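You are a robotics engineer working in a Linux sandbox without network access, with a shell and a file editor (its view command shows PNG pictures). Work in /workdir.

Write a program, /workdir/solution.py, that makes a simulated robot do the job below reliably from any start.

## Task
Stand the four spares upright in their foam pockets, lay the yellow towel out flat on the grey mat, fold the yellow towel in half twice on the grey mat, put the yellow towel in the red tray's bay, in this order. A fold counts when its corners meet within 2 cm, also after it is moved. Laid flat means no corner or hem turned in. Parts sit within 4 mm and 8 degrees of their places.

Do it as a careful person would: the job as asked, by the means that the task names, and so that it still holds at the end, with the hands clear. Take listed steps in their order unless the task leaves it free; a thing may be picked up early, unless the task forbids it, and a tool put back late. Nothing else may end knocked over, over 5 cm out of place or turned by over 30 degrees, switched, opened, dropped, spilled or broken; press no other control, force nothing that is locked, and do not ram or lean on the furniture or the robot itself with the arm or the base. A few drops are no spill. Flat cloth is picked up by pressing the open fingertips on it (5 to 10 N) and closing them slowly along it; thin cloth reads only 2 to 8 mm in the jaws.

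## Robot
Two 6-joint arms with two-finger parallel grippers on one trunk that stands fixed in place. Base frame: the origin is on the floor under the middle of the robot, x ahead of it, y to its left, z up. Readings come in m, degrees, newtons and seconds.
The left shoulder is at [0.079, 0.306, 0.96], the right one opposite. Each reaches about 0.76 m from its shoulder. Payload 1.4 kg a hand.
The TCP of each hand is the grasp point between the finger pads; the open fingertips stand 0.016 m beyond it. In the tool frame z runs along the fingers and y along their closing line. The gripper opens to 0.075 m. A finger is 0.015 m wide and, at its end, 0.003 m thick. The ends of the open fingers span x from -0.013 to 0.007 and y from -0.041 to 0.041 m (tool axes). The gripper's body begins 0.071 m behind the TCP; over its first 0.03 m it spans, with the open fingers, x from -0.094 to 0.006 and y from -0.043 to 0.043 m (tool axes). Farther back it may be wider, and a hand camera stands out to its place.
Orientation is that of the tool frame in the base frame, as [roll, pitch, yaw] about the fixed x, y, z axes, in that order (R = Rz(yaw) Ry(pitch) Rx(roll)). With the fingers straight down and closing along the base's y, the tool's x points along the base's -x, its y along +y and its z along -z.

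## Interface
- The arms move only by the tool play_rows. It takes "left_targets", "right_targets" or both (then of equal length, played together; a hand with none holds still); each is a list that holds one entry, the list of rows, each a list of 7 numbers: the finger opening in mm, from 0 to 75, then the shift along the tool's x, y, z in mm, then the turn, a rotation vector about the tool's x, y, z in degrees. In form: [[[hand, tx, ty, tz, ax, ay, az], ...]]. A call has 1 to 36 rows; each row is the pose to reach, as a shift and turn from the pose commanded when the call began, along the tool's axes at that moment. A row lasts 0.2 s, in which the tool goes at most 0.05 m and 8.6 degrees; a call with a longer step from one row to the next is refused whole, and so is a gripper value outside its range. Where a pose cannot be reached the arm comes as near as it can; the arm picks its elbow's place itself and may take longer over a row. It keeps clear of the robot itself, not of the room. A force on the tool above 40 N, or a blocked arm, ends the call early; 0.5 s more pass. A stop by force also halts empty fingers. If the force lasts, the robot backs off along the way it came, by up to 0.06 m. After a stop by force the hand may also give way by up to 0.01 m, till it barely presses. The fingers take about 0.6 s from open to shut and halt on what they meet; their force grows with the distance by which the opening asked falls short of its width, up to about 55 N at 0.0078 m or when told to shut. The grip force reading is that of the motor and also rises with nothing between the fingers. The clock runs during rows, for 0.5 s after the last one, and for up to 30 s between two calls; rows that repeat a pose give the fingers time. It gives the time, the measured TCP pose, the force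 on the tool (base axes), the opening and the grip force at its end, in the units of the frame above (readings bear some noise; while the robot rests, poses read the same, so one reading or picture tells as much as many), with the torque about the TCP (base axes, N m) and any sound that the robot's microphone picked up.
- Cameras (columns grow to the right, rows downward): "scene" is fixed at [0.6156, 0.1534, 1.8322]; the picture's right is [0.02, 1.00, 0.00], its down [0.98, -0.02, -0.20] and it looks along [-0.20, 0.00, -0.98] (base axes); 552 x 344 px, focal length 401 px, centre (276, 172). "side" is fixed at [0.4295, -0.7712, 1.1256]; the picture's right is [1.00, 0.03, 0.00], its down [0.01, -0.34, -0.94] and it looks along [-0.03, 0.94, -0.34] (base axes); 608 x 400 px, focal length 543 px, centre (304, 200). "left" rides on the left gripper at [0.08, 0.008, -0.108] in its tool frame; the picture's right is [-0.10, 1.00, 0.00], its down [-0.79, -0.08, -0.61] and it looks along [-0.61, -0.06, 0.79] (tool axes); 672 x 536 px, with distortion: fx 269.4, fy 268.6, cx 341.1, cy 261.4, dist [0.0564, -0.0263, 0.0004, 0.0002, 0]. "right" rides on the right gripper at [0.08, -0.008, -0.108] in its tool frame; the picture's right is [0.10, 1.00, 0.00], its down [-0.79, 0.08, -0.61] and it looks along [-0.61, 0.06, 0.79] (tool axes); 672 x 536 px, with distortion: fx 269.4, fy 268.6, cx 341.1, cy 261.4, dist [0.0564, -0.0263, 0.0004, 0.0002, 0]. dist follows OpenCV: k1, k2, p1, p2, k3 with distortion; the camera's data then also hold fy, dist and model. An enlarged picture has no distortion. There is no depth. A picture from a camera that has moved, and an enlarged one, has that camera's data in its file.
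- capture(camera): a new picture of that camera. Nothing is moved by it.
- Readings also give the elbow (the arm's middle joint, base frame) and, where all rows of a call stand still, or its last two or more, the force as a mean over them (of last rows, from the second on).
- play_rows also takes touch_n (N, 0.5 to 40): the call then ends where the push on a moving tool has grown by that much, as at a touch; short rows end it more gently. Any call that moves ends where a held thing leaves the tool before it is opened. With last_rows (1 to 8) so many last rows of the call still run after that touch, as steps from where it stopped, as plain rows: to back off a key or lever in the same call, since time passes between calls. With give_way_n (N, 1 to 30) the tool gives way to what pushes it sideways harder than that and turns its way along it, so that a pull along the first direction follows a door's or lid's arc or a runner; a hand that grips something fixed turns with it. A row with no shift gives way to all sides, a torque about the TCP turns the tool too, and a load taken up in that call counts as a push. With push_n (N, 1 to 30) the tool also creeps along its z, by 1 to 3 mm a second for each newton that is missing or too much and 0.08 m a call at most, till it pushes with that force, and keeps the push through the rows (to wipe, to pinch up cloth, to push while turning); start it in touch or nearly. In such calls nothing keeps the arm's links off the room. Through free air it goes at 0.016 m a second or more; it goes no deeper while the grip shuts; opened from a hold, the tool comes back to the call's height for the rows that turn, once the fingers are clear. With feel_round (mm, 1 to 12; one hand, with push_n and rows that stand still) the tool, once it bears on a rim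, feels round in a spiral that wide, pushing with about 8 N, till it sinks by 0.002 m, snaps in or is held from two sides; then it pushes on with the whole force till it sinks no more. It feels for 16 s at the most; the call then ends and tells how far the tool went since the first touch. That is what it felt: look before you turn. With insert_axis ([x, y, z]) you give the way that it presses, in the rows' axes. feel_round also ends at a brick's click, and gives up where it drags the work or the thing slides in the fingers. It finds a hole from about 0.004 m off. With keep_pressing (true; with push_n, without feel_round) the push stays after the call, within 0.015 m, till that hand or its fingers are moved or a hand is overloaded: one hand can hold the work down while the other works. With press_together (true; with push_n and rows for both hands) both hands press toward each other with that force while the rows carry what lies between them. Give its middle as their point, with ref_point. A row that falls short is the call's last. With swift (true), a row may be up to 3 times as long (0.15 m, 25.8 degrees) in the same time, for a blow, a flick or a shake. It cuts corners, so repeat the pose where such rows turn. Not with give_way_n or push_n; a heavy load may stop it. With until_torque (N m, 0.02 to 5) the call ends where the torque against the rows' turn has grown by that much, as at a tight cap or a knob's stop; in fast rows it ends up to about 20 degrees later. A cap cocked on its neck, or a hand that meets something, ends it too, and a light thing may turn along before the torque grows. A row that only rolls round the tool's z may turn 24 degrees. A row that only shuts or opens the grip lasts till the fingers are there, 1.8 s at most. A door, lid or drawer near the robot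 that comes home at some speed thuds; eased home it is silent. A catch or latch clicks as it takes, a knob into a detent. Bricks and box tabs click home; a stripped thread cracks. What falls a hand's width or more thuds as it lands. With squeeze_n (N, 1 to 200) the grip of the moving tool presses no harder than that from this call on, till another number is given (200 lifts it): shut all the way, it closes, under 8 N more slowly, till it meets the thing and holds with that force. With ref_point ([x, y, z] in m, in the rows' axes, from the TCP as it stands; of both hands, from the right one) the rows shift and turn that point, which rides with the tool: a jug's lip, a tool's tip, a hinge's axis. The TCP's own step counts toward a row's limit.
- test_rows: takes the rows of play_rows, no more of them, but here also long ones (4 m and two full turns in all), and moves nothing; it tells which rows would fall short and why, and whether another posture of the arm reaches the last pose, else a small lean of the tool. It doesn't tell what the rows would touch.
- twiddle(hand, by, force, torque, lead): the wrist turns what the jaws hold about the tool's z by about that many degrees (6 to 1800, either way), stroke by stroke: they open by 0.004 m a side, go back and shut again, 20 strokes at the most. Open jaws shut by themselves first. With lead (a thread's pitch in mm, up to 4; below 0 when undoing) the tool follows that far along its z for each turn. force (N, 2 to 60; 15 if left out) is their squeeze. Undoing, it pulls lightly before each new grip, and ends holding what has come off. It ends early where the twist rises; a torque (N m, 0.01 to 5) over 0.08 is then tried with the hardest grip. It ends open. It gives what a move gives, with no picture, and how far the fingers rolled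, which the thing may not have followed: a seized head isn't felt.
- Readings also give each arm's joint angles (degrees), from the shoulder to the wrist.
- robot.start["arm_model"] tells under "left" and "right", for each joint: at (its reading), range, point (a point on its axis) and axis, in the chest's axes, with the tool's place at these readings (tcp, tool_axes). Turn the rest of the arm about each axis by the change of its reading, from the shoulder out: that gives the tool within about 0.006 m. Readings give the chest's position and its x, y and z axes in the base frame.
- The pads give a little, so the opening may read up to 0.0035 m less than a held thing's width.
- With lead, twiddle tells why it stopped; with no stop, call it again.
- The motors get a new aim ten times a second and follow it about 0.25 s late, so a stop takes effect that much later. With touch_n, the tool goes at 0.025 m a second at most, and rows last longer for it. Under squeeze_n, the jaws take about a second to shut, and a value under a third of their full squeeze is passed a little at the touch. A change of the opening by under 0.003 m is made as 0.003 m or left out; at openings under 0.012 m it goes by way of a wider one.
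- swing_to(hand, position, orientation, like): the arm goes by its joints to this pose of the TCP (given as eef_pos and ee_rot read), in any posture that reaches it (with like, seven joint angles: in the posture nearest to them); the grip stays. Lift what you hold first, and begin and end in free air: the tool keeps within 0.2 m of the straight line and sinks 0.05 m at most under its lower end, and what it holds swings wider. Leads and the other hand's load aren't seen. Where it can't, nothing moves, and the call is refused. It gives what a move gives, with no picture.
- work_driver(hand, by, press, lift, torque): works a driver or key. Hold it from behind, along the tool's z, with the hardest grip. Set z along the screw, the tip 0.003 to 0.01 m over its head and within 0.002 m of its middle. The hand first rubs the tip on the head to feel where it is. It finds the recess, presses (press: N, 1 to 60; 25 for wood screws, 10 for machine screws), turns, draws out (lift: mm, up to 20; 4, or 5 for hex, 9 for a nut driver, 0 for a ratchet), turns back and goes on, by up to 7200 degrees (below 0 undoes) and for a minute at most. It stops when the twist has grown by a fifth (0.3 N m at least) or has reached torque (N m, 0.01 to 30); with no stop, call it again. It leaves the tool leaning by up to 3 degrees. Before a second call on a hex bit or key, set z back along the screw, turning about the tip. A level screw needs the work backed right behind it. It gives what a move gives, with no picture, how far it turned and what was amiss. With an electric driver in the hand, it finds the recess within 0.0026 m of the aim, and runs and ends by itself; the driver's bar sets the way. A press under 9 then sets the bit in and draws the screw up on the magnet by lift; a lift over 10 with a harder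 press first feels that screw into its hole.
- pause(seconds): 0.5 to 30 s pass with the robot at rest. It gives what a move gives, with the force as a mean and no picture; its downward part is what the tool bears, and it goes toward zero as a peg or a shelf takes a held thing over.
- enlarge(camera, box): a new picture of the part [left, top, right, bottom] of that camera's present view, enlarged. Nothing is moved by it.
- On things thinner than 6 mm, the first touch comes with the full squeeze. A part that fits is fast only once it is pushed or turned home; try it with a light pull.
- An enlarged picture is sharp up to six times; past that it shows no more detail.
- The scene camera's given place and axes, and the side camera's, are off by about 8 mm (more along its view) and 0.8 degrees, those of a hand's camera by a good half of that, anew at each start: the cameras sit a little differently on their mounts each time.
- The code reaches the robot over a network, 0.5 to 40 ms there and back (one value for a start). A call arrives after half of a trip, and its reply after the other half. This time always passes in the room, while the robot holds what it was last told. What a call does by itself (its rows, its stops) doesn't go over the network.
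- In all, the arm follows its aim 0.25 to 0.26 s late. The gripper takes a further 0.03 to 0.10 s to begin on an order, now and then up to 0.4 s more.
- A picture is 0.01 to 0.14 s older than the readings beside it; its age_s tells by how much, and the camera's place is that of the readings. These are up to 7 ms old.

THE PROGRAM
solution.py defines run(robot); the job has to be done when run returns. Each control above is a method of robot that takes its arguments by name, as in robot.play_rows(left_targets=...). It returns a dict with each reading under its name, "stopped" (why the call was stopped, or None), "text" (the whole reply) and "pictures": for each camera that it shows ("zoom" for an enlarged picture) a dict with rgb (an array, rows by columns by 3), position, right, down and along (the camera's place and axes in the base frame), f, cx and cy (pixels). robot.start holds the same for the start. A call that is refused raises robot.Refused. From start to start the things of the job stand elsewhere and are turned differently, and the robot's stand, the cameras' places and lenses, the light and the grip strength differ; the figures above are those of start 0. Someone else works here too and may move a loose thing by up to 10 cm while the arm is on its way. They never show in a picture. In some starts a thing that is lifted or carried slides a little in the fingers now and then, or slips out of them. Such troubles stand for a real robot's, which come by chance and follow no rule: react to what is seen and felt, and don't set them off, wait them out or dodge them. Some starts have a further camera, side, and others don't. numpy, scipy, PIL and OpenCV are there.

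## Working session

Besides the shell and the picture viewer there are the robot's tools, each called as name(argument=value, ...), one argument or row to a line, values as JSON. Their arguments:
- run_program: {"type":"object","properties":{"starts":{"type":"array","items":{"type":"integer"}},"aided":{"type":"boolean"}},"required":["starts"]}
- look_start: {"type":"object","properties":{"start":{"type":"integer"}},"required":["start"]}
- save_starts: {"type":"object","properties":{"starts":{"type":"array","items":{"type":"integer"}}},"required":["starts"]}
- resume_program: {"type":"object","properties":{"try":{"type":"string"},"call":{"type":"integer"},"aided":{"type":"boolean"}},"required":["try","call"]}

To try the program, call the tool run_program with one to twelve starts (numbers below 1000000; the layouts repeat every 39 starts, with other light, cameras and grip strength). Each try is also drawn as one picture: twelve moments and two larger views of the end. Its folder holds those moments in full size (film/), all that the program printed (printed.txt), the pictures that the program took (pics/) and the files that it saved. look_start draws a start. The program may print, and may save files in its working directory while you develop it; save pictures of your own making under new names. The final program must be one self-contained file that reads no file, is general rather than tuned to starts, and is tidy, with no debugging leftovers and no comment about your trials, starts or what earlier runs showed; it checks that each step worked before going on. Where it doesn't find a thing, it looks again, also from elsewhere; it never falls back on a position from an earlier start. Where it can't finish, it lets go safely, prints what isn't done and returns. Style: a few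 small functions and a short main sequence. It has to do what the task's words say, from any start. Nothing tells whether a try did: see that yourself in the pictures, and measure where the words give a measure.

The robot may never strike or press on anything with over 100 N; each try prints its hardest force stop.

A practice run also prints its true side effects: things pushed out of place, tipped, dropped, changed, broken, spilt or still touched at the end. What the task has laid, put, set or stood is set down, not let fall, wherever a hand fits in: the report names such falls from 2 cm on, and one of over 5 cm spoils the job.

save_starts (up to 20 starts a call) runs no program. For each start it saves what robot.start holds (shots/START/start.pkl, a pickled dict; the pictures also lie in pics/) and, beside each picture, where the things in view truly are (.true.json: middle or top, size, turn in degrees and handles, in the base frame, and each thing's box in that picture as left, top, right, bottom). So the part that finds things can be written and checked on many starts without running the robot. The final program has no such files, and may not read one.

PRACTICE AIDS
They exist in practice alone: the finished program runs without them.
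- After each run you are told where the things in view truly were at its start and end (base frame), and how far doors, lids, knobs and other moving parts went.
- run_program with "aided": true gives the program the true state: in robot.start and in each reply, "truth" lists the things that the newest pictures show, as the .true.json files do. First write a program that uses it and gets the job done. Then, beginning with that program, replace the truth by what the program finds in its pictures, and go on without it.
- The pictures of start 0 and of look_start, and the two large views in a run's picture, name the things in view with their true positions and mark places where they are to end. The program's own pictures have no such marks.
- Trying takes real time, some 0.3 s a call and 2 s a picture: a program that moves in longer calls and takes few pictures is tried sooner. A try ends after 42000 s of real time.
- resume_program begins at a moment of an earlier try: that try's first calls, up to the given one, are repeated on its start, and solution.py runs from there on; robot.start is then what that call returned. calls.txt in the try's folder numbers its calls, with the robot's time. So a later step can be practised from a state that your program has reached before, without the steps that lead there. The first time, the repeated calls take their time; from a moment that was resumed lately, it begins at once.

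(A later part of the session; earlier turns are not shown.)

```bash
cd /workdir; diff dev/src_031/k_folds.py src/k_folds.py; diff dev/src_031/j_towel.py src/j_towel.py; diff dev/src_031/l_main.py src/l_main.py; cat src/l_main.py
```

```text
7a8
> HANGING = 0.7
61c62
<     """Folds the right end of the strip onto the left one; a little short, as carrying draws the upper layers on."""
---
>     """Folds the right end of the strip onto the left one."""
63,65c64,73
<     start, end = (outline.nearest(outline.tip(ahead + side * left) - 0.062 * ahead) for side in (-1, 1))
<     ways = (Pinch(rig, "left", start, left, layers=2, tab=0.03, steady=True, shove=shove) for shove in (0, 0.016))
<     pinch = min(ways, key=lambda way: way.cost + 40 * way.shove)
---
> 
>     def end(side):
>         return outline.nearest(outline.tip(ahead + side * left) - 0.062 * ahead)
> 
>     ways = (Pinch(rig, "left", end(-1), left, layers=2, tab=0.03, steady=True, shove=shove, cost=min(0.64, 40 * shove))
>             for shove in (0, 0.016))
>     pinch = min(ways, key=lambda way: way.cost)
>     while pinch.cost > 1.3 and pinch.shove < 0.12:
>         pinch = Pinch(rig, "left", end(-1), left, layers=2, tab=0.03, steady=True, shove=pinch.shove + 0.02, cost=0.64)
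>     note("FOLD left start", rel(rig, end(-1)), "end", rel(rig, end(1)), "shove", pinch.shove, pinch.cost)  #dbg
67,68c75,78
<     goal = at_height(end, TABLE) - 0.02 * left + 0.004 * ahead
<     note("FOLD left start", rel(rig, start), "end", rel(rig, end), "b", rel(rig, goal), "w", rig.arm["left"].width, "shove", pinch.shove)  #dbg
---
>     if pinch.shove > 0.016:
>         outline = see_towel(rig, [], end(1))
>     goal = at_height(end(1), TABLE) - 0.012 * left + 0.004 * ahead
>     note("FOLD left b", rel(rig, goal), "w", rig.arm["left"].width)  #dbg
77c87,88
<                  bench.tray.corners()[:, 1].max() + 0.04 + BUNDLE[0] / 2, TABLE], bench.bay.yaw + np.pi / 2, BUNDLE)
---
>                  max(-0.02, bench.tray.corners()[:, 1].max() + 0.04 + BUNDLE[0] / 2), TABLE],
>                 bench.bay.yaw + np.pi / 2, BUNDLE)
90c101,103
<     """Takes the folded towel by its four loose corners, hangs it over the bay and lays it in."""
---
>     """Takes the folded towel by its four loose corners, hangs it over the bay and lays it in on its other face.
> 
>     So it hangs from the fingers bent as it was in the pinch, and its layers do not slide on each other."""
100c113,114
<         return {"right": [(p + along * length + up * norm(length) * Z, R) for along, up in points]}
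---
>         return {"right": [(p + along * length + up * norm(length) * Z, leaning(R, pinch.inward, lean))
>                           for along, up, lean in points]}
102,107c116,123
<     carry(rig, arc((0.2, 0.36), (0.45, 0.8), (0.55, 1.38)), step=0.025)
<     spin = turn(Z * (bay.yaw - box.yaw))
<     pinch.hem = bay.point(0.008, 0) + spin @ at_height(pinch.hem - box.centre, 0)
<     pinch.inward, pinch.closing, length = spin @ pinch.inward, spin @ pinch.closing, spin @ length
<     carry(rig, arc((0.95, 1.38)), step=0.025)
<     carry(rig, arc((0.95, 1.05), (0.85, 0.88), (0.5, 0.58), (0.1, 0.24), (0, 0.12)), step=0.02)
---
>     carry(rig, arc((0.2, 0.36, 0), (0.45, 0.8, -0.2), (0.55, 1.38, -0.44)), step=0.025)
>     mirror = bay.axes @ np.diag([1, -1, 0]) @ box.axes.T
>     pinch.hem = bay.point(0.008, 0) + mirror @ (pinch.hem - box.centre)
>     pinch.inward, pinch.closing, length = mirror @ pinch.inward, -mirror @ pinch.closing, mirror @ length
>     carry(rig, arc((0.6, 1.38, -0.2), (0.95, 1.38, HANGING)), step=0.025)
>     glance(rig, "hanging")  #dbg
>     carry(rig, arc((0.95, 1.05, HANGING), (0.85, 0.88, HANGING), (0.5, 0.58, 0.5), (0.1, 0.24, 0.35), (0, 0.12, 0.34)),
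>           step=0.02)
15c15
< def loose_corners(box):
---
> def loose_corners(rig, box):
17c17,18
<     return [(1, 1), (1, -1)] if box.size.max() > 0.3 else [(np.sign(box.size[1] - box.size[0]), 1)]
---
>     side = np.sign(rig.bench.bay.outside(box.centre))
>     return [(1, 1), (1, -1)] if box.size.max() > 0.3 else [(np.sign(box.size[1] - box.size[0]), side)]
26c27
<         closed = folded and tuple(np.sign(box.local(corner.point)[:2])) not in loose_corners(box)
---
>         closed = folded and tuple(np.sign(box.local(corner.point)[:2])) not in loose_corners(rig, box)
90c91
< def take_upper_flap(rig, line):
---
> def take_upper_flap(rig, line, newer):
96c97
<     holder = max(HANDS, key=lambda hand: long_hem(outline, rig.arm[hand].pose[0])[0])
---
>     holder = max(newer, OTHER[newer], key=lambda hand: long_hem(outline, rig.arm[hand].pose[0])[0])
157,158c158,159
<         if line and line.span > 0.374:
<             holder, chosen = take_upper_flap(rig, line)
---
>         if line and line.span > 0.43:
>             holder, chosen = take_upper_flap(rig, line, OTHER[holder])
23c23
<     loose = loose_corners(box)
---
>     loose = loose_corners(rig, box)


# ---------------------------------------------------------------- the job

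def misfit(rig, box, signs, layers, covered):
    """How far apart the layers' corners lie at a corner of the towel's box, the covered ones included."""
    corner, (a, b) = box.point(*box.size * signs / 2), -box.axes.T[:2] * np.reshape(signs, (2, 1))
    corner[2] = BAY_FLOOR if rig.bench.bay.outside(corner) < 0 else TABLE
    points = stacked_corners(rig.overview(corner + 0.03 * (a + b), 0.08), corner, a, b, layers)
    seen = max(norm((p - q)[:2]) for p in points for q in points)  #dbg
    points += [point for point in covered if norm(point - corner) < 0.08]
    measured(rig, corner, layers, seen, points)  #dbg
    return max(norm((p - q)[:2]) for p in points for q in points)


def is_folded(rig, outline, size, covered, tolerance):
    """Whether the towel shows as a full rectangle of this size, whose loose corners meet."""
    box = outline.box()
    excess = np.sort(box.size) - size
    note("folded?", (excess * 1000).round(1), round(outline.area / np.prod(box.size), 3))  #dbg
    if excess.min() < -0.012 or excess.max() > tolerance or outline.area < 0.86 * np.prod(box.size):
        return False
    loose = loose_corners(rig, box)
    return all(misfit(rig, box, signs, 4 // len(loose), covered) < tolerance for signs in loose)


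def next_step(rig, outline, steps, covered):
    """The step that the towel needs as it lies after these steps, or None if it is done."""
    last, tolerance = steps[-1], 0.016 + 0.001 * steps.count(fold_away)
    if rig.bench.bay.outside(outline.points).max() < 0.004 and last is stow:
        return None if is_folded(rig, outline, BUNDLE, covered, tolerance + 0.003) else spread_towel
    if rig.bench.mat.outside(outline.points).max() < 0.003:
        if last in (fold_across, turn_bundle, stow) and is_folded(rig, outline, BUNDLE, covered, tolerance + 0.002):
            return stow if outline.box().size[0] > outline.box().size[1] else turn_bundle
        if last in (fold_away, fold_across) and is_folded(rig, outline, STRIP, covered, tolerance):
            return fold_across
        if lies_flat(outline):
            return fold_away
    return spread_towel


def map_for_cloth(rig):
    wide = rig.overview(rig.bench.mat.centre, 0.5)
    rig.bench.follow(wide)
    rig.terrain = Terrain(rig.bench, rig.spares).including(rig.spares)
    rig.terrain.heap_up(wide, NAVY, 0.14)


def put_towel_away(rig):
    """Spreads, folds and stows the towel, and starts over where a look shows that a step has failed."""
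    steps, covered = [None], []
    for _ in range(30):
        try:
            put_down(rig)
            outline = see_towel(rig)
            map_for_cloth(rig)
            step, covered = next_step(rig, outline, steps, covered), []
            inspect(rig, steps[-1], outline)  #dbg
            if step is None:
                return True
            steps.append(spread_towel if steps[-3:] == [step] * 3 else step)
            if steps[-1] is spread_towel and rig.t > PATIENCE:
                break
            note("STEP", steps[-1].__name__, rig.t)  #dbg
            covered = steps[-1](rig, outline) or []
        except Trouble as trouble:
            print("Trying again:", trouble)
            note("TROUBLE", rig.t, trouble)  #dbg
    return False


def clear_hands(rig):
    """Sets down what is still held, opens the hands and takes them aside."""
    with contextlib.suppress(Trouble):
        put_down(rig)
    with contextlib.suppress(Trouble):
        rig.grip(HANDS, 0.04)
        rig.park()


def run(robot):
    rig, spares_stand, towel_stowed = Rig(robot), False, False
    try:
        rig.get_bearings()
        spares_stand = stand_spares(rig)
        towel_stowed = spares_stand and put_towel_away(rig)
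        note("RESULT", spares_stand, towel_stowed, rig.t)  #dbg
        spares_stand = spares_stand and stand_spares(rig)
    except Trouble as trouble:
        print("Giving up:", trouble)
    finally:
        clear_hands(rig)
    if not spares_stand:
        print("Not done: not all four spares stand in their pockets.")
    if not towel_stowed:
        print("Not done: the towel does not lie folded in the bay.")
```

```bash
cd /workdir; cat src/i_cloth.py src/j_towel.py
```

```text
# ---------------------------------------------------------------- taking cloth

INSET = 0.014           # how far from a corner its hem is pinched
PRESS, PUSH = 7.0, 3.0  # newtons, down on the cloth and along it


def leaning(R, toward, lean):
    """A hand that is turned so that its fingers point this much more toward a level direction."""
    return turn(np.cross(toward, Z) * lean) @ R


class Pinch:
    """A way to take a hem: one finger on the mat outside it, the other pressing on the cloth, tab beyond it.

    The hand's camera is to point to the side of camera if it can. In a steady pinch the hand follows the
    closing, so that the pressing finger keeps its place; on several layers it also leans over as it closes,
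    so that the other finger stays on the mat and gets under them all. With a shove, the pressing finger
    first draws the hem that far inward, to make room for the other."""

    def __init__(self, rig, hand, hem, inward, camera=None, layers=1, tab=0.024, steady=False, shove=0.0, cost=0.0):
        arm, gap = rig.arm[hand], 0.007 if steady else 0.011
        self.hand, self.layers, self.tab, self.steady, self.shove, self.cost = hand, layers, tab, steady, shove, np.inf
        self.inward, self.thickness = unit(at_height(inward, 0)), layers * LAYER + 0.001 * (layers > 1)
        self.hem = at_height(hem + shove * self.inward, rig.terrain.at(hem + 0.01 * self.inward))
        self.scoop = 0.44 * (layers > 1)
        camera, ways = arm.base - self.hem if camera is None else camera, []
        for closing in (self.inward, -self.inward):
            wrong_side = hand_down(closing)[:, 0] @ camera < 0
            for pitch, lean in itertools.product(np.arange(-5, 6) * 0.14, (0, 0.1, 0.2, -0.1)[:4 - (layers > 1)]):
                price = cost + abs(pitch) + 3 * abs(lean) + wrong_side
                ways.append((price, closing, pitch, lean + np.arctan2(self.thickness, tab + gap)))
        for price, self.closing, self.pitch, self.lean in sorted(ways, key=first):
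            self.opening = (tab + gap) / np.cos(self.lean)
            (p, R), body = self.pose(), hand_points(round(self.opening, 3))
            poses = [(p, R)] + [self.landing()] * (shove > 0)
            if (min(rig.terrain.gaps(placed(pose, body), 0.005).min() for pose in poses) > -0.006
                    and all(map(arm.reaches, poses)) and arm.reaches((p + 0.02 * (self.inward + Z), R), 0.06)):
                self.cost = price
                break

    def pose(self, width=1.0):
        """The hand's pose when the fingers have closed to this width."""
        width = np.clip(width, max(0.006, self.thickness), self.opening) if self.steady else self.opening
        lean = max(self.lean, min(np.arcsin(self.thickness / width), self.scoop))
        drop = np.sin(lean) * width / 2
        up = max(drop, self.thickness - drop) + abs(np.sin(self.pitch)) * 0.008
        return (self.hem + self.inward * (self.tab - np.cos(lean) * width / 2) + up * Z,
                leaning(hand_down(self.closing, self.pitch), self.inward, lean))

    def landing(self):
        """The pose in which the hand comes down; for a shove, that is on the pressing finger alone."""
        change = -np.r_[self.shove * self.inward, min(0.6, 25 * self.shove) * np.cross(self.inward, Z)]
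        return shifted(self.pose(), change, self.hem + self.tab * self.inward + self.thickness * Z)

    def check(self, view):
        """Makes sure by the hand's view that the towel is still there; a steady pinch takes its hem from it."""
        steps = np.arange(-0.025, 0.025, 0.0005)
        line = self.hem + LAYER * Z + np.outer(steps - self.shove, self.inward)
        yellow = view.classes_at(view.project(line)) == YELLOW
        note("   hem", round(steps[yellow.argmax()] * 1000, 1), yellow.mean().round(2))  #dbg
        if not yellow.any() or self.steady and yellow.all():
            raise Trouble("the towel is not where it was seen")
        if self.steady and abs(steps[yellow.argmax()]) < 0.012:
            self.hem = self.hem + steps[yellow.argmax()] * self.inward


def hem_pinch(rig, hand, corner, edge, **options):
    """The pinch of one of a corner's edges, close to the corner."""
    inward = corner.inward - edge * (corner.inward @ edge)
    return Pinch(rig, hand, corner.point + INSET * edge, inward, **options)


def corner_pinch(rig, hand, corner):
    """The easiest way for this hand to take the corner."""
    ways = [Pinch(rig, hand, corner.point, corner.inward, tab=0.03)]
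    if ways[0].cost > 0.3:
        ways += [hem_pinch(rig, hand, corner, edge, cost=0.15) for edge in corner.edges]
    return min(ways, key=lambda pinch: pinch.cost)


def holds_cloth(arm, layers=1):
    """Whether the fingers are shut on that many layers, which give by 0.02 mm for each newton."""
    return arm.opening == 0 and arm.width + 2e-5 * arm.squeeze > {1: 0.002, 2: 0.00415, 4: 0.0081}[layers]


def check_hold(rig, hands):
    if not all(holds_cloth(rig.arm[hand]) for hand in hands):
        raise Trouble("the towel is not in the fingers")


def shove_hem(rig, pinch):
    """Draws the hem inward with the pressing finger, and sets the other one down outside it."""
    rig.move({pinch.hand: pinch.landing()}, forces={pinch.hand: -0.5 * PRESS * Z})
    rig.move({pinch.hand: pinch.pose()}, step=0.003, forces={pinch.hand: PUSH * pinch.inward - 0.5 * PRESS * Z})
    pinch.hem = pinch.hem + pinch.inward * (pinch.inward @ (rig.arm[pinch.hand].pose[0] - pinch.pose()[0]))
    rig.look(pinch.hand); glance(rig, "shoved")  #dbg


def close_on_cloth(rig, pinches):
    """Presses the open fingers down and closes them slowly, with a push for the finger that rubs on the mat."""
    steps = int((max(pinch.opening for pinch in pinches) - 0.014) / 0.004) + 1
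    press = np.r_[0.5, 0.85, 0.9, 0.9, np.linspace(0.9, 1.1, steps + 4)] * PRESS
    push = np.r_[0, 0, 0, 0, [PUSH] * (steps + 4)]
    paths, openings, forces = {}, {}, {}
    for pinch in pinches:
        arm = rig.arm[pinch.hand]
        lower = min(0, (arm.pose[0] - pinch.pose()[0])[2]) - 0.0015
        widths = np.r_[[pinch.opening] * 4, np.linspace(pinch.opening, 0.014, steps + 1), 0, 0, 0]
        paths[pinch.hand] = [arm.true.solve(raised(pinch.pose(w), lower), arm.q, arm.true.safe) for w in widths]
        openings[pinch.hand] = widths
        forces[pinch.hand] = np.outer(push * (pinch.layers > 1), pinch.inward) - np.outer(press, Z)
    rig.play(paths, openings, forces)
    rig.grip(list(paths), 0.0, squeeze_n=200)


def undo(rig, *pinches):
    """Opens pinches the way they were closed, so that the cloth lies down where it is, and lifts the hands."""
    rig.move({pinch.hand: raised(pinch.pose(0), 0.005) for pinch in pinches}, step=0.012)
    glance(rig, "placed")  #dbg
    paths, openings = {}, {}
    for pinch in pinches:
        arm, openings[pinch.hand] = rig.arm[pinch.hand], np.linspace(0.014, pinch.opening + 0.004, 8)
        paths[pinch.hand] = [arm.true.solve(raised(pinch.pose(width), 0.005), arm.q, arm.true.safe)
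                             for width in openings[pinch.hand]]
    rig.play(paths, openings)
    rig.lift(list(paths), 0.055, step=0.02)


def reach_for(rig, pinches):
    """Brings the open fingers down on the hems, and makes sure that nothing holds them up on the way."""
    def above(height):
        return {pinch.hand: raised(pinch.landing(), height) for pinch in pinches}

    for pinch in pinches:
        rig.arm[pinch.hand].opening = pinch.opening
        note("pinch", pinch.hand, rel(rig, pinch.hem), pinch.inward, round(pinch.cost, 2), pinch.steady, pinch.tab, "pitch", round(np.degrees(pinch.pitch)), "lean", round(np.degrees(pinch.lean)))  #dbg
    rig.travel(above(0.06), squeeze_n=200)
    for pinch in pinches:
        pinch.check(rig.look(pinch.hand))
    for height, step, tolerance in ((0.016, 0.02, 0.012), (0.0, 0.007, 0.018)):
        rig.move(above(height), step)
        if height:
            rig.settle(above(height), 0.006)
        if any(norm(rig.arm[hand].pose[0] - goal[0]) > tolerance for hand, goal in above(height).items()):
            rig.lift(list(above(0)), 0.04)
            raise Trouble("the hand did not get to the towel's hem")


def take(rig, *pinches):
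    """Carries out pinches and lifts the cloth a little."""
    if any(pinch.cost == np.inf for pinch in pinches):
        raise Trouble("the towel's hem cannot be reached")
    reach_for(rig, pinches)
    try:
        if pinches[0].shove:
            shove_hem(rig, pinches[0])
        close_on_cloth(rig, pinches)
        if pinches[0].steady: glance(rig, "closed")  #dbg
        lifted = {p.hand: (rig.arm[p.hand].pose[0] + 0.03 * Z + 0.012 * p.inward, p.pose(0)[1]) for p in pinches}
        rig.move(lifted, step=0.015)
        note("   held", [(rig.arm[p.hand].width, rig.arm[p.hand].squeeze) for p in pinches])  #dbg
        if not all(holds_cloth(rig.arm[pinch.hand], pinch.layers) for pinch in pinches):
            raise Trouble("the pinch missed the towel or one of its layers")
    except Trouble:
        undo(rig, *pinches)
        raise


def carry(rig, ways, step=0.03):
    rig.move(ways, step)
    check_hold(rig, ways)


def let_go(rig, outward):
    """Opens the hands by and by as they go up and outward, so that the ends that they held lie down."""
    rig.grip(list(outward), max(rig.arm[hand].width for hand in outward) + 0.013)
    ways, away = {}, ((0.004, 0.007), (0.008, 0.016), (0.016, 0.035), (0.016, 0.06))
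    for hand, direction in outward.items():
        p, R = rig.arm[hand].pose[0], rig.arm[hand].aim[1]
        back = unit(Z + max(0.0, direction @ R[:, 2] / R[2, 2]) * direction)
        ways[hand] = [(p + out * direction + up * back, R) for out, up in away]
    rig.move({hand: way[0] for hand, way in ways.items()}, step=0.015)
    rig.move({hand: way[1:] for hand, way in ways.items()}, step=0.015, opening=0.03)


def put_down(rig):
    """Lowers whatever part of the towel is still held onto the middle of the mat, and lets go."""
    holding = [hand for hand in HANDS if holds_cloth(rig.arm[hand])]
    for hand in holding[:1]:
        rig.grip([OTHER[hand]], 0.03)
        rig.park([OTHER[hand]])
        (p, R), middle = rig.arm[hand].pose, work_centre(rig) - 0.03 * X
        rig.move({hand: [(at_height(p, max(p[2], TABLE + 0.3)), R), (middle - 0.08 * SIDE[hand] * Y + 0.42 * Z, R),
                         (middle + 0.12 * SIDE[hand] * Y + 0.025 * Z, R)]})
        rig.missed.append(at_height(rig.arm[hand].pose[0] + 0.01 * SIDE[hand] * Y, TABLE))
        let_go(rig, {hand: SIDE[hand] * Y})


def work_centre(rig):
    """Where the towel is to lie: on the mat, near the robot, clear of the tray and, if there is room, of the board."""
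    bench = rig.bench
    near, right = max(0.30, bench.mat.corners()[:, 0].min() + 0.02), bench.tray.corners()[:, 1].max()
    room = bench.board.corners()[:, 1].min() - 0.012 - TOWEL_SIZE[1] - right
    gap = np.clip(room, 0.027, 0.055) if room > 0.01 else 0.045
    return np.array([near + TOWEL_SIZE[0] / 2, right + gap + TOWEL_SIZE[1] / 2, TABLE])


def see_towel(rig, free=HANDS, near=None):
    """Parks the free hands and finds the towel's outline, in a view that holds all of it."""
    rig.park(free)
    view = rig.overview(work_centre(rig) - 0.03 * X, 0.27)
    outline = Outline(view, near=near) if np.mean(view.classes == YELLOW) > 0.01 else None
    if not outline or not view.holds(view.project(outline.points), 3).all():
        outline = Outline(rig.overview(Outline(rig.overview(work_centre(rig), 0.55)).box().centre, 0.27), near=near)
    report(rig, outline)  #dbg
    return outline


# ---------------------------------------------------------------- spreading the towel

DIAGONAL = norm(TOWEL_SIZE)
APART = 0.26  # the least distance at which the hands work together


def try_pinches(rig, corner, *pinches):
    rig.missed.append(corner.point)
    take(rig, *pinches)
    rig.missed.clear()


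def loose_corners(rig, box):
    """Where the folds of this program leave the towel's corners, as signs along the axes of its box."""
    side = np.sign(rig.bench.bay.outside(box.centre))
    return [(1, 1), (1, -1)] if box.size.max() > 0.3 else [(np.sign(box.size[1] - box.size[0]), side)]


def take_any_corner(rig, outline):
    """Takes the crisp, loose corner that juts out most and has been missed least; returns the hand."""
    box = outline.box()
    folded = 0.86 * np.prod(box.size) < outline.area < 0.65 * np.prod(TOWEL_SIZE)

    def rank(corner):
        closed = folded and tuple(np.sign(box.local(corner.point)[:2])) not in loose_corners(rig, box)
        return misses(rig, corner.point), closed, corner.flaw + 20 * outline.bulk(corner.point)

    for corner in sorted(outline.corners()[:8], key=rank):
        pinch = min((corner_pinch(rig, hand, corner) for hand in HANDS), key=lambda way: way.cost)
        if pinch.cost < np.inf:
            try_pinches(rig, corner, pinch)
            return pinch.hand
    raise Trouble("no corner of the towel can be reached")


def take_second_corner(rig, holder, choose, outline=None, near=None):
    """While one hand holds the towel, the other takes the corner that choose finds; tells whether it did."""
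    for _ in range(2):
        corner = choose(outline or see_towel(rig, [OTHER[holder]], near))
        if not corner or norm((corner.point - rig.arm[holder].pose[0])[:2]) < APART:
            break
        try:
            take(rig, corner_pinch(rig, OTHER[holder], corner))
            return True
        except Trouble as trouble:
            note("TROUBLE", trouble)  #dbg
            check_hold(rig, [holder])
            outline = None
    note("TROUBLE no second corner")  #dbg
    return False


def take_lowest_corner(rig, holder):
    """Hangs the towel from one hand, trails its lowest corner on the mat, and takes that with the other."""
    arm, way = rig.arm[holder], unit({"left": [0.15, 0.31, 0], "right": [0.22, -0.26, 0]}[holder])
    start = work_centre(rig) - 0.09 * X - 0.14 * SIDE[holder] * Y
    start[1] += SIDE[holder] * max(0.0, norm((start - arm.base)[:2]) - 0.62) * 1.2
    R = hand_down(way * SIDE[holder])

    def lowest(outline):
        return min(outline.corners(), key=lambda corner: corner.point @ way + 0.015 * min(corner.flaw, 4))

    rig.park([OTHER[holder]])
    for length in (DIAGONAL, 0.37):
        rise = [(at_height(arm.pose[0], max(arm.pose[0][2], TABLE + 0.15)), arm.aim[1]),
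                (at_height(work_centre(rig), TABLE + 0.35), R), (start + (length + 0.015) * Z, R)]
        carry(rig, {holder: rise}, step=0.04)
        trail = ((0.08, 0.04), (0.2, 0.13), (0.36, 0.31))
        carry(rig, {holder: [(start + ahead * way + (length - down) * Z, R) for ahead, down in trail]})
        outline = see_towel(rig, [], start)
        note("trail", round(length, 2), round((arm.pose[0] - lowest(outline).point) @ way, 3), round(lowest(outline).flaw, 1))  #dbg
        if (arm.pose[0] - lowest(outline).point) @ way > APART:
            break
    return take_second_corner(rig, holder, lowest, outline, start)


def long_hem(outline, end):
    """The corner whose long hem runs to this end of the towel's diagonal, with that hem's exposure."""
    found = []
    for corner in outline.corners():
        line = at_height(end - corner.point, 0)
        edge = max(corner.edges, key=lambda e: e @ line)
        if corner.flaw < 3.5 and 0.26 < norm(line) < 0.41 and edge @ unit(line) > 0.86 and line[0] > 0.07:
            found.append((outline.exposure(corner, edge), corner))
    note("hems", end, [(round(float(s), 2), c.point[:2].round(3).tolist()) for s, c in found])  #dbg
    return max(found, key=first, default=(0.7, None))


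def take_upper_flap(rig, line, newer):
    """Lays down the towel that hangs by its diagonal, and changes one grip for the corner of the upper flap.

    Returns the hand that kept its grip, and whether the other has the corner."""
    line.lay(0.2, 0.055, lean=0.35)
    outline = see_towel(rig, [])
    holder = max(newer, OTHER[newer], key=lambda hand: long_hem(outline, rig.arm[hand].pose[0])[0])
    rig.grip([OTHER[holder]], 0.03)
    return holder, take_second_corner(rig, holder, lambda seen: long_hem(seen, rig.arm[holder].pose[0])[1])


def take_long_side(rig, outline):
    """Takes both ends of a long side if the towel lies nearly open; tells whether it did."""
    corners, pairs = outline.corners() if outline.area > 0.65 * np.prod(TOWEL_SIZE) else [], []
    for a, b in itertools.permutations(corners, 2):
        line = a.point - b.point
        if line[1] > 0.15 and -0.07 < norm(line) - TOWEL_SIZE[1] < 0.02 and misses(rig, a.point) < 2:
            along = {"left": max(a.edges, key=lambda e: -e @ line), "right": max(b.edges, key=lambda e: e @ line)}
            if min(-along["left"] @ unit(line), along["right"] @ unit(line)) > 0.88:
                pinches = [hem_pinch(rig, hand, corner, along[hand], camera=-along[hand])
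                           for hand, corner in zip(HANDS, (a, b))]
                pairs.append((a.flaw + b.flaw + 3 * sum(pinch.cost for pinch in pinches), a, pinches))
    cost, corner, pinches = min(pairs, key=first, default=(np.inf, None, None))
    if cost < 12:
        try_pinches(rig, corner, *pinches)
    return cost < 12


class Line:
    """The towel hanging from both hands, pulled taut between them."""

    def __init__(self, rig):
        self.rig, self.centre = rig, work_centre(rig) - TOWEL_SIZE[0] / 2 * X
        line = rig.arm["left"].pose[0] - rig.arm["right"].pose[0]
        square = turn(Z * (np.pi / 2 - bearing(line)))
        closings = {hand: unit(at_height(square @ rig.arm[hand].aim[1][:, 1], 0)) for hand in HANDS}
        self.turns = {hand: hand_down(c[0] * X if abs(c[0]) > 0.42 else c) for hand, c in closings.items()}
        self.span, top = max(0.22, norm(line) - 0.02), TOWEL_SIZE[0] + 0.02
        rising = {hand: (at_height(arm.pose[0], max(arm.pose[0][2], TABLE + 0.12)), arm.aim[1])
                  for hand, arm in rig.arm.items()}
        carry(rig, {hand: [rising[hand], self.pose(hand, -0.02, top)] for hand in HANDS})
        while self.span < DIAGONAL and self.gap() > self.span - 0.011:
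            self.span += 0.022
            carry(rig, {hand: self.pose(hand, -0.02, top) for hand in HANDS})
        note("stretch", round(self.span, 3), round(self.gap(), 3), [np.degrees(bearing(R[:, 1])).round() for R in self.turns.values()])  #dbg
        self.span = self.gap() - 0.003

    def gap(self):
        return norm(self.rig.arm["left"].pose[0] - self.rig.arm["right"].pose[0])

    def pose(self, hand, ahead, height, lean=0.0):
        place = self.centre + [ahead, SIDE[hand] * self.span / 2, height]
        return place, turn(-SIDE[hand] * lean * X) @ self.turns[hand]

    def lay(self, depth, end_height, lean=0.0):
        """Draws the hands away from the robot and down, so that cloth of this depth settles behind them."""
        way = [(-0.05, depth + 0.02), (0.01, depth - 0.015), (0.55 * depth, 0.48 * depth),
               (depth - 0.02, 0.022 + end_height, lean), (depth, end_height, lean)]
        carry(self.rig, {hand: [self.pose(hand, *point) for point in way] for hand in HANDS})


def find_long_side(rig, outline):
    """Takes the towel and changes grips until the hands hold a long side; returns its line."""
    chosen = take_long_side(rig, outline)
    holder, failures = "left" if chosen else take_any_corner(rig, outline), 0
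    for _ in range(6):
        line = (chosen or take_lowest_corner(rig, holder)) and Line(rig)
        if line and line.span > 0.43:
            holder, chosen = take_upper_flap(rig, line, OTHER[holder])
            line = chosen and Line(rig)
        if line and (0.285 if chosen else 0.325) < line.span <= 0.374:
            return line
        chosen, failures = False, failures + (not line)
        if failures == 2:
            break
        if line:
            rig.grip([holder], 0.03)
            holder = OTHER[holder]
    raise Trouble("no long side of the towel was found")


def spread_towel(rig, outline):
    """Hangs the towel up by a long side and lays it out on the mat."""
    find_long_side(rig, outline).lay(TOWEL_SIZE[0] - 0.02, 0.008)
    let_go(rig, {hand: X for hand in HANDS})


def lies_flat(outline):
    """Whether the towel shows as its full rectangle, with four crisp corners and square to the robot."""
    box, corners = outline.box(), outline.corners()[:4]
    missing = max(min(norm(corner.point - point) for corner in corners) for point in box.corners())
    note("flat?", box.size, round(np.degrees(box.yaw), 1), round(outline.area / np.prod(TOWEL_SIZE), 3), round(missing, 4), [round(float(c.flaw), 1) for c in corners], box.centre)  #dbg
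    return (outline.area > 0.98 * np.prod(TOWEL_SIZE) and missing < 0.014 and corners[-1].flaw < 1.7
            and abs(box.yaw) < 0.14 and np.abs(box.size - TOWEL_SIZE - 0.006).max() < 0.014)
```

```bash
cd /workdir; cat src/c_arm.py
```

```text
# ---------------------------------------------------------------- arms

JOINTS = [0, 1, 3, 4, 5, 6]
BACKLASH = np.radians([0.22, 0.0, 0.0, 0.2, 0.0, 0.47])
SLACK = np.radians([0.3, 1.32, 0.95, 0.8, 0.5, 0.5]) + BACKLASH  # how far a joint trails its command
STIFFNESS = np.array([80.0, 80.0, 80.0, 10.0, 10.0, 10.0])       # N m per radian
CAMERA = np.array([0.087, 0.0, -0.133])                          # in tool axes, from the fingertips


class Chain:
    """The kinematics of one arm, up to the middle between its fingertips."""

    def __init__(self, start, hand, error=np.zeros(12)):
        model, chest = start["arm_model"][hand], np.array(start["chest position"])
        points, axes = np.array(model["point"])[JOINTS] + chest, np.array(model["axis"])[JOINTS]
        tool = Rotation.from_matrix(np.transpose(model["tool_axes"])).as_matrix()
        self.home = np.radians(model["at"])[JOINTS] - error[:6]
        self.range = np.radians(model["range"])[JOINTS].T
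        # An arm that is truly bent further than it reads cannot stretch its elbow and wrist as far.
        bent, margins = np.clip(error[1:4].sum(), 0, 0.14), np.radians([[1, 1, 20, 1, 1, 1], [4, 4, 30, 4, 4, 4]])
        margins[:, 2] = 2 * np.arccos(np.cos(margins[:, 2] / 2) - 0.37 * bent)
        self.safe, self.easy = (self.range + [m, -m[0] - 2 * bent * np.eye(6)[3]] for m in margins)
        self.tip = shifted((model["tcp"] + chest + FINGERTIP * tool[:, 2], tool), error[6:], points[0])
        self.points = np.array([shifted((p, tool), error[6:], points[0])[0] for p in points])
        self.axes = np.array([turn(error[9:]) @ unit(a) for a in axes])

    def links(self, q):
        """The fingertip pose at these joint angles, and the places and axes of the joints."""
        R, t, points, axes = np.eye(3), np.zeros(3), [], []
        for point, axis, angle in zip(self.points, self.axes, q - self.home):
            points.append(R @ point + t)
            axes.append(R @ axis)
            R = R @ turn(axis * angle)
            t = points[-1] - R @ point
        return compose((t, R), self.tip), np.array(points), axes

    def pose(self, q):
        """The fingertip pose at these joint angles, and its Jacobian."""
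        pose, points, axes = self.links(q)
        return pose, np.c_[np.cross(axes, pose[0] - points), axes].T

    def solve(self, goal, q=None, limits=None):
        """Joint angles that reach the goal's position and, as nearly as the arm can, its orientation."""
        low, high = self.easy if limits is None else limits
        q = np.clip(self.guess(goal) if q is None else q, low, high)
        for weights in np.repeat([[1.0, 0.02], [1.0, 0.007]], 3, axis=1):
            for _ in range(30):
                (p, R), J = self.pose(q)
                error = np.r_[weights * np.r_[goal[0] - p, angle_of(goal[1] @ R.T)], np.zeros(6)]
                slopes = np.r_[J * weights[:, None], 0.07 * weights[3] * np.eye(6)]
                step = lsq_linear(slopes, error, (low - q, high - q), "bvls").x
                q = q + step * min(1, 0.3 / (np.abs(step).max() + 1e-9))
                if np.abs(step).max() < 3e-4:
                    break
        return q

    def guess(self, goal):
        q = np.radians([0.0, 45, 80, 50, 90, 0])
        q[0] = bearing(goal[0] - self.points[0]) * self.axes[0, 2]
        (_, R), J = self.pose(q)
        q[5] = angle_of(goal[1] @ R.T) @ J[3:, 5]
        return q


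class Arm:
    """One arm: its readings, what it was last told, and what its camera has shown of its errors."""

    def __init__(self, start, hand):
        self.start, self.hand = start, hand
        self.stated = self.true = Chain(start, hand)
        self.base = self.stated.points[0]
        # Errors of the six joints, of the base's pose and of the camera's mount.
        self.error = np.zeros(18)
        self.doubt = spread([0.015] + [0.035] * 5, [0.015, 0.015, 0.004], [0.004, 0.004, 0.012],
                            [0.005] * 3, [0.006] * 3)
        self.play, self.strain, self.sag = np.zeros(6), np.zeros(6), np.radians([0, -0.22, -0.25, 0, 0, 0])
        self.read(start)
        self.command, self.aim, self.q_seen = self.reading, self.pose, self.q
        self.opening, self.grey, self.stuck, self.blocked = 0.075, None, False, []
        self.leftmost = 0.52  # how far the joints may go toward the wall, until the bench has been seen

    def read(self, reply):
        R = Rotation.from_euler("xyz", reply[self.hand + "_ee_rot"], degrees=True).as_matrix()
        self.reading = reply[self.hand + "_eef_pos"] + FINGERTIP * R[:, 2], R
        self.angles = [float(angle) for angle in reply[self.hand + "_joint angles"]]
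        self.q = self.stated.solve(self.reading, np.radians(self.angles)[JOINTS], self.stated.range) - self.play
        self.pose = self.true.pose(self.q)[0]
        self.width, self.squeeze = reply[self.hand + "_grip_width"], reply[self.hand + "_gripper_force"]
        self.force = np.array(reply[self.hand + "_force"])  #dbg

    def off_the_wall(self, q):
        """These joint angles, or others that shift the hand far enough to keep its wrist and camera off the wall."""
        (p, R), points, _ = self.true.links(q)
        excess = max(points[:, 1].max(), (p + R @ CAMERA)[1] - 0.01) - self.leftmost
        return self.true.solve((p - excess * Y, R), q, self.true.safe) if excess > 0 else q

    def reaches(self, goal, slant=0.02):
        (p, R), _ = self.true.pose(self.off_the_wall(self.true.solve(goal)))
        return norm(p - goal[0]) < 0.002 and norm(angle_of(R @ goal[1].T)) < slant

    def commands(self, path, forces):
        """Poses to command so that the soft joints follow the path and press with these forces."""
        lag = self.stated.solve(self.command, self.q, self.stated.range) - self.q - self.strain - self.sag
        lag = np.clip(lag, -1.6 * SLACK, 1.6 * SLACK)
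        low, high, poses = np.minimum(-SLACK, lag), np.maximum(SLACK, lag), []
        for before, q, force in zip([self.q] + path, path, forces):
            lag = np.clip(lag + 12 * (q - before), low, high)
            self.strain = self.true.pose(q)[1][:3].T @ force / STIFFNESS
            told = np.clip(q + lag + self.strain + self.sag, *(self.stated.range + [[0.01], [-0.01]]))
            poses.append(self.stated.pose(told)[0])
        self.play = BACKLASH * np.clip(lag / SLACK, -1, 1)
        return poses

    def row(self, pose, opening):
        (p0, R0), (p, R) = self.command, pose
        shift = R0.T @ (p - p0 - FINGERTIP * (R - R0)[:, 2])
        return np.r_[opening * 1000, shift * 1000, np.degrees(angle_of(R0.T @ R))].tolist()

    def camera(self, picture):
        """The camera's believed pose, and how it depends on the errors."""
        (eye, axes), (p, R) = View.stated_pose(picture), self.reading
        mount = R.T @ (eye - p), R.T @ axes
        mount = shifted(mount, self.error[12:], mount[0])
        (p, R), J = self.true.pose(self.q)
        eye = p + R @ mount[0]
        slopes = np.c_[lever(eye - p) @ J, lever(eye - self.base), np.kron(np.eye(2), R)]
        return (eye, R @ mount[1]), slopes

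    def finger_offset(self, pictures):
        """How far from their stated place, in tool axes, the pictures show the ends of the open fingers."""
        view, (p, R) = View(pictures[-1]), self.reading
        light = cv2.GaussianBlur(np.float32([picture["rgb"] for picture in pictures]).max((0, 3)), (0, 0), 0.5)
        ends = np.array([p + R @ [0.007, side * (self.width / 2 + 0.0015), 0] for side in (-1, 1)])
        patch, found = np.stack(np.meshgrid(np.arange(-30, 30, 0.25), np.arange(-26, 36, 0.25)), -1), []
        for pixel in view.project(ends):
            values = view.sample(light, pixel + patch)
            blobs = ndimage.label(values < np.percentile(values, [4, 50]).mean())[0]
            rows, columns = np.nonzero(blobs == np.bincount(blobs[-1], blobs[-1] > 0).argmax())
            found.append(pixel + [patch[0, columns[rows < rows.min() + 6], 0].mean(), patch[rows.min(), 0, 1]])
        a, b = view.rays(found)
        depths = np.linalg.lstsq(np.c_[-a, b], ends[1] - ends[0], rcond=None)[0]
        return R.T @ (view.pose[0] + np.c_[a, b] @ depths / 2 - ends.mean(0))

    def learn_fingers(self, offset):
        slopes = np.c_[np.zeros((3, 12)), -lever(np.array([-0.075, 0, 0.124]))[:3]]
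        left_over = spread([0.0006] * 3)
        self.learn(slopes, slopes @ self.doubt @ slopes.T + left_over, offset - slopes @ self.error, left_over)

    def learn(self, slopes, prior, change, left_over):
        """Kalman update from a fit that began with this prior and ended at change with left_over doubt."""
        gain = self.doubt @ slopes.T @ np.linalg.inv(prior)
        self.error = self.error + gain @ change
        self.doubt = self.doubt - gain @ (prior - left_over) @ gain.T
        self.true = Chain(self.start, self.hand, self.error[:12])
        self.pose = self.true.pose(self.q)[0]


def lever(arm):
    """How a small shift and turn about a pivot move a point at this distance from it."""
    return np.block([[np.eye(3), np.cross(np.eye(3), arm).T], [np.zeros((3, 3)), np.eye(3)]])


def between(a, b, share):
    return a[0] + (b[0] - a[0]) * share, a[1] @ turn(angle_of(a[1].T @ b[1]) * share)


def around(base, a, b, share):
    """A point on the way from a to b that swings round the base."""
    start, end = (complex(*(p - base)[:2]) for p in (a, b))
    swung = np.angle(start) + share * np.angle(end / start)
    reach = abs(start) + share * (abs(end) - abs(start))
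    return at_height(base + reach * heading(swung), a[2] + share * (b[2] - a[2]))


def rows_needed(a, b):
    return max(norm(b[0] - a[0]) / 0.046, norm(angle_of(a[1].T @ b[1])) / 0.146)


class Rig:
    """The robot: moves both arms in the frame of the bench, and takes located pictures."""

    def __init__(self, robot):
        self.robot, self.t = robot, 0.0
        self.arm = {hand: Arm(robot.start, hand) for hand in HANDS}
        self.scene = robot.start["pictures"]["scene"]
        self.bench, self.terrain, self.spares, self.missed = None, None, make_spares(), []

    def call(self, control, **arguments):
        try:
            reply = getattr(self.robot, control)(**arguments)
        except self.robot.Refused as refusal:
            raise Trouble(f"the robot refused {control}: {refusal}") from refusal
        if "left_eef_pos" in reply:
            for arm in self.arm.values():
                arm.read(reply)
                if reply.get("stopped"):
                    arm.command, arm.strain = arm.reading, np.zeros(6)
        self.last = reply  #dbg
        self.t = reply.get("t", self.t)
        if "truth" in reply: self.truth = {**getattr(self, "truth", {}), **{t["name"]: t for t in reply["truth"]}}  #dbg
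        return reply

    def play(self, paths, openings=None, forces=None, **options):
        """Follows joint paths of equal length."""
        count = len(next(iter(paths.values())))
        plans, rows = {}, {hand: [] for hand in paths}
        for hand, path in paths.items():
            arm = self.arm[hand]
            push = np.broadcast_to((forces or {}).get(hand, 0.0), (count, 3))
            plans[hand] = [arm.command] + arm.commands(path, push)
            arm.aim = arm.true.pose(path[-1])[0]
        for i in range(count):
            parts = int(max(rows_needed(*plan[i:i + 2]) for plan in plans.values())) + 1
            for hand, plan in plans.items():
                opening = openings[hand][i] if openings else self.arm[hand].opening
                rows[hand] += [(between(*plan[i:i + 2], (k + 1) / parts), opening) for k in range(parts)]
        while rows[hand]:
            turned = [max(norm(self.arm[h].row(*rows[h][k])[4:]) for h in rows) for k in range(len(rows[hand]))]
            length = min(36, np.argmax(np.r_[turned, 180] > 165))
            self.send({h: r[:length] for h, r in rows.items()}, **options)
            rows = {h: r[length:] for h, r in rows.items()}
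        for hand in paths: a = self.arm[hand]; note(f"   t={self.t} {hand} p={a.pose[0]} e={np.round((a.pose[0] - a.aim[0]) * 1000, 1)} r={np.degrees(angle_of(a.pose[1] @ a.aim[1].T)).round(1)} tilt={np.degrees(tilt(-a.pose[1][:, 2])):.0f} F={a.force} w={a.width} g={a.squeeze} dq={np.degrees(a.q - paths[hand][-1]).round(1)}")  #dbg

    def send(self, rows, **options):
        """Plays one call of poses with openings, and makes sure that it ran to its end."""
        targets = {hand + "_targets": [[self.arm[hand].row(*row) for row in rows[hand]]] for hand in rows}
        reply = self.call("play_rows", **targets, **options)
        short = any("out of reach" in key for key in reply)
        for hand, (*_, (pose, opening)) in rows.items():
            arm = self.arm[hand]
            arm.opening = opening
            if short:
                self.regain(hand)
            elif not reply["stopped"]:
                arm.command = pose
            elif "left the tool" not in reply["stopped"]:
                arm.blocked.append(arm.aim)
            arm.stuck = short
        if short or reply["stopped"]:
            note("SHORT" if short else "STOP", self.t, reply["stopped"], [v for k, v in reply.items() if "out of reach" in k])  #dbg
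            raise Trouble("a move was stopped" if reply["stopped"] else "an arm cannot go there")

    def regain(self, hand):
        """Commands a hand afresh, since a call that fell short leaves its last command unknown.

        If the hand cannot stay where it is, it goes a little up, and outward or to its own side."""
        arm = self.arm[hand]
        (p, R), arm.command, arm.strain = arm.reading, arm.reading, np.zeros(6)
        angles = Rotation.from_matrix(R).as_euler("xyz", degrees=True).tolist()
        outward = unit(unit(at_height(p - arm.base, 0)) + X)
        for shift in (0.004 * Z, 0.03 * Z + 0.02 * outward, 0.03 * Z + 0.04 * SIDE[hand] * Y)[arm.stuck:]:
            with contextlib.suppress(Trouble):
                self.call("swing_to", hand=hand, position=(p + shift - FINGERTIP * R[:, 2]).tolist(),
                          orientation=angles, like=arm.angles)
                arm.command = p + shift, R
                note("   regained", shift)  #dbg
                break

    def move(self, ways, step=0.04, swing=False, opening=None, **options):
        """Takes each hand through its poses: along straight lines, or round its base with swing."""
        ways = {hand: way if isinstance(way, list) else [way] for hand, way in ways.items()}
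        paths = {hand: [self.arm[hand].q] for hand in ways}
        legs = list(zip(*ways.values()))
        for goals in legs:
            ends = {}
            for hand, goal in zip(ways, goals):
                chain = self.arm[hand].true
                ends[hand] = [(q, chain.pose(q)[0]) for q in (paths[hand][-1], chain.solve(goal))]
            length = max(max(norm(b[0] - a[0]) / step, np.abs(q1 - q0).max() / 0.14)
                         for (q0, a), (q1, b) in ends.values())
            shares = np.linspace(0, 1, int(length) + 2)[1:]
            if goals is legs[-1] and length * step > 0.012:
                shares = np.r_[shares[:-1], 1 - shares[0] * np.array([0.4, 0.12, 0])]
            for hand, ((q0, a), (q1, b)) in ends.items():
                chain = self.arm[hand].true
                for share in shares:
                    q, p = q0 + (q1 - q0) * share, a[0] + (b[0] - a[0]) * share
                    if swing:
                        p = around(self.arm[hand].base, a[0], b[0], share)
                    q = chain.solve((p, chain.pose(q)[0][1]), q, chain.safe)
                    paths[hand].append(self.arm[hand].off_the_wall(q))
        for hand in ways if opening is not None else ():
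            self.arm[hand].opening = opening
        self.play({hand: path[1:] for hand, path in paths.items()}, **options)

    def travel(self, goals, height=TRAVEL, **options):
        """Goes up to a safe height, across, and down to the goals."""
        ways = {}
        for hand, (p, R) in goals.items():
            here, turned = self.arm[hand].pose
            ways[hand] = [(at_height(here, max(here[2], height)), turned), (at_height(p, max(p[2], height)), R), (p, R)]
        legs = [k for k in range(3) if k == 1 or any(
            norm(way[k][0] - (way[1][0] if k else self.arm[hand].pose[0])) > 0.005 for hand, way in ways.items())]
        self.move({hand: [way[k] for k in legs] for hand, way in ways.items()}, 0.045, swing=True, **options)

    def settle(self, goals, tolerance):
        """Repeats the move for the hands that have not got there."""
        off = {hand: goal for hand, goal in goals.items() if norm(self.arm[hand].pose[0] - goal[0]) > tolerance}
        if off:
            self.move(off)

    def lift(self, hands, height, **options):
        self.move({h: (self.arm[h].pose[0] + height * Z, self.arm[h].aim[1]) for h in hands}, **options)

    def grip(self, hands, opening, **options):
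        targets = {hand + "_targets": [[[opening * 1000] + [0.0] * 6]] for hand in hands}
        self.call("play_rows", **targets, **options)
        for hand in hands:
            self.arm[hand].opening = opening
        note("   grip", self.t, [(self.arm[h].width, self.arm[h].squeeze) for h in hands], self.last["stopped"])  #dbg

    def park(self, hands=HANDS):
        """Swings the hands aside, out of the scene camera's view of the bench."""
        ways = {}
        for hand in hands:
            arm = self.arm[hand]
            room = np.clip((arm.leftmost - arm.base[1] - 0.01) / 0.31, 0, 0.97)
            out = heading({"left": np.arcsin(room), "right": -0.26}[hand])
            goal = at_height(arm.base + 0.22 * out, 0.98)
            if norm(arm.pose[0] - goal) > 0.02:
                ways[hand] = goal, hand_down(np.cross(Z, out))
        if ways:
            self.travel(ways)

    def look(self, hand):
        """A picture from a hand, located on the bench by its edges; this also corrects the arm's model."""
        arm = self.arm[hand]
        picture = self.call("capture", camera=hand)["pictures"][hand]
        drift = min(1.0, np.abs(arm.q - arm.q_seen).max() / 0.5)
        arm.doubt, arm.q_seen = arm.doubt + drift * spread([0.004] * 6, [0.001] * 3, [0] * 9), arm.q
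        pose, slopes = arm.camera(picture)
        prior = slopes @ arm.doubt @ slopes.T + spread([0.0005] * 3, [0.002] * 3)
        view, edges = View(picture, pose), self.bench.edges(pose[0])
        arm.grey = view.classify(view.find_grey(self.bench.mat.centre, 0.42) if arm.grey is None else arm.grey).grey
        reaches = (48, 32, 20, 12, 6, 3) if np.trace(prior[3:, 3:]) > 0.03 ** 2 else (16, 10, 6, 3)
        change, left_over, agreeing = fit_edges(view, lambda x: (shifted(pose, x, pose[0]), edges), prior, reaches)
        before = arm.pose  #dbg
        if len(agreeing) >= 20:
            arm.learn(slopes, prior, change, left_over)
            view.pose = shifted(pose, change, pose[0])
        note("   look", hand, len(agreeing), "d", ((arm.pose[0] - before[0]) * 1000).round(1), np.degrees(change[3:]).round(1), "sd", (np.sqrt(np.diag(left_over))[:3] * 1000).round(1))  #dbg
        self.keep(picture, view, hand)  #dbg
        return view

    def get_bearings(self):
        """Finds the bench, and from above it where each hand and its fingertips truly are."""
        self.park()
        self.bench = Bench(self.call("capture", camera="scene")["pictures"]["scene"])
        for arm in self.arm.values():
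            arm.leftmost = self.bench.table.corners()[2:, 1].min() - 0.05
        pictures = {hand: [] for hand in HANDS}
        for ahead, aside, up, twist in ((-0.1, 0.16, 0.2, 0.3), (-0.05, 0.15, 0.13, -0.3), (-0.08, 0.15, 0.11, 0.1)):
            middle = self.bench.mat.centre + [ahead, -0.03, up]
            self.move({h: (middle + SIDE[h] * aside * Y, hand_down(heading(np.pi / 2 - SIDE[h] * twist)))
                       for h in HANDS}, 0.045, swing=True, opening=0.075)
            for hand in HANDS:
                pictures[hand].append(self.look(hand).picture)
        for hand, arm in self.arm.items():
            arm.learn_fingers(arm.finger_offset(pictures[hand]))
            note("FINGERS", hand, (arm.finger_offset(pictures[hand]) * 1000).round(1))  #dbg

    def enlarge(self, camera, view, centre, radius):
        """An enlarged picture of what a camera, located by this view, sees around a point."""
        pixels = view.project(centre + radius * np.r_[view.pose[1].T[:2], -view.pose[1].T[:2]])
        box = np.clip([pixels.min(0), pixels.max(0)], 0, view.limit + 1).round().astype(int)
        if (box[1] - box[0]).min() < 10:
            raise Trouble("a place is out of the camera's view")
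        picture = self.call("enlarge", camera=camera, box=box.ravel().tolist())["pictures"]["zoom"]
        pose = view.pose[0], view.pose[1] @ View.stated_pose(view.picture)[1].T @ View.stated_pose(picture)[1]
        closer = View(picture, pose).classify(self.bench.grey if camera == "scene" else view.grey)
        self.keep(picture, closer, "zoom" if camera == "scene" else "near")  #dbg
        return closer

    def overview(self, centre, radius):
        return self.enlarge("scene", View(self.scene, self.bench.eye), centre, radius)

    def keep(self, picture, view, tag):  #dbg
        self.kept = getattr(self, "kept", 0) + 1  #dbg
        pickle.dump(dict(picture=picture, pose=view.pose, grey=view.grey, spares={s.name: s.pose for s in self.spares}, bench=dict(eye=self.bench.eye, **{n: (r.centre, r.yaw, r.size) for n, r in vars(self.bench).items() if isinstance(r, Rect)}), t=self.t, truth=getattr(self, "truth", None), arms={h: dict(pose=a.pose, reading=a.reading, width=a.width, error=a.error) for h, a in self.arm.items()}), open(f"v{self.kept:03d}_{tag}.pkl", "wb"))  #dbg
        note("   view", self.kept, tag)  #dbg
```

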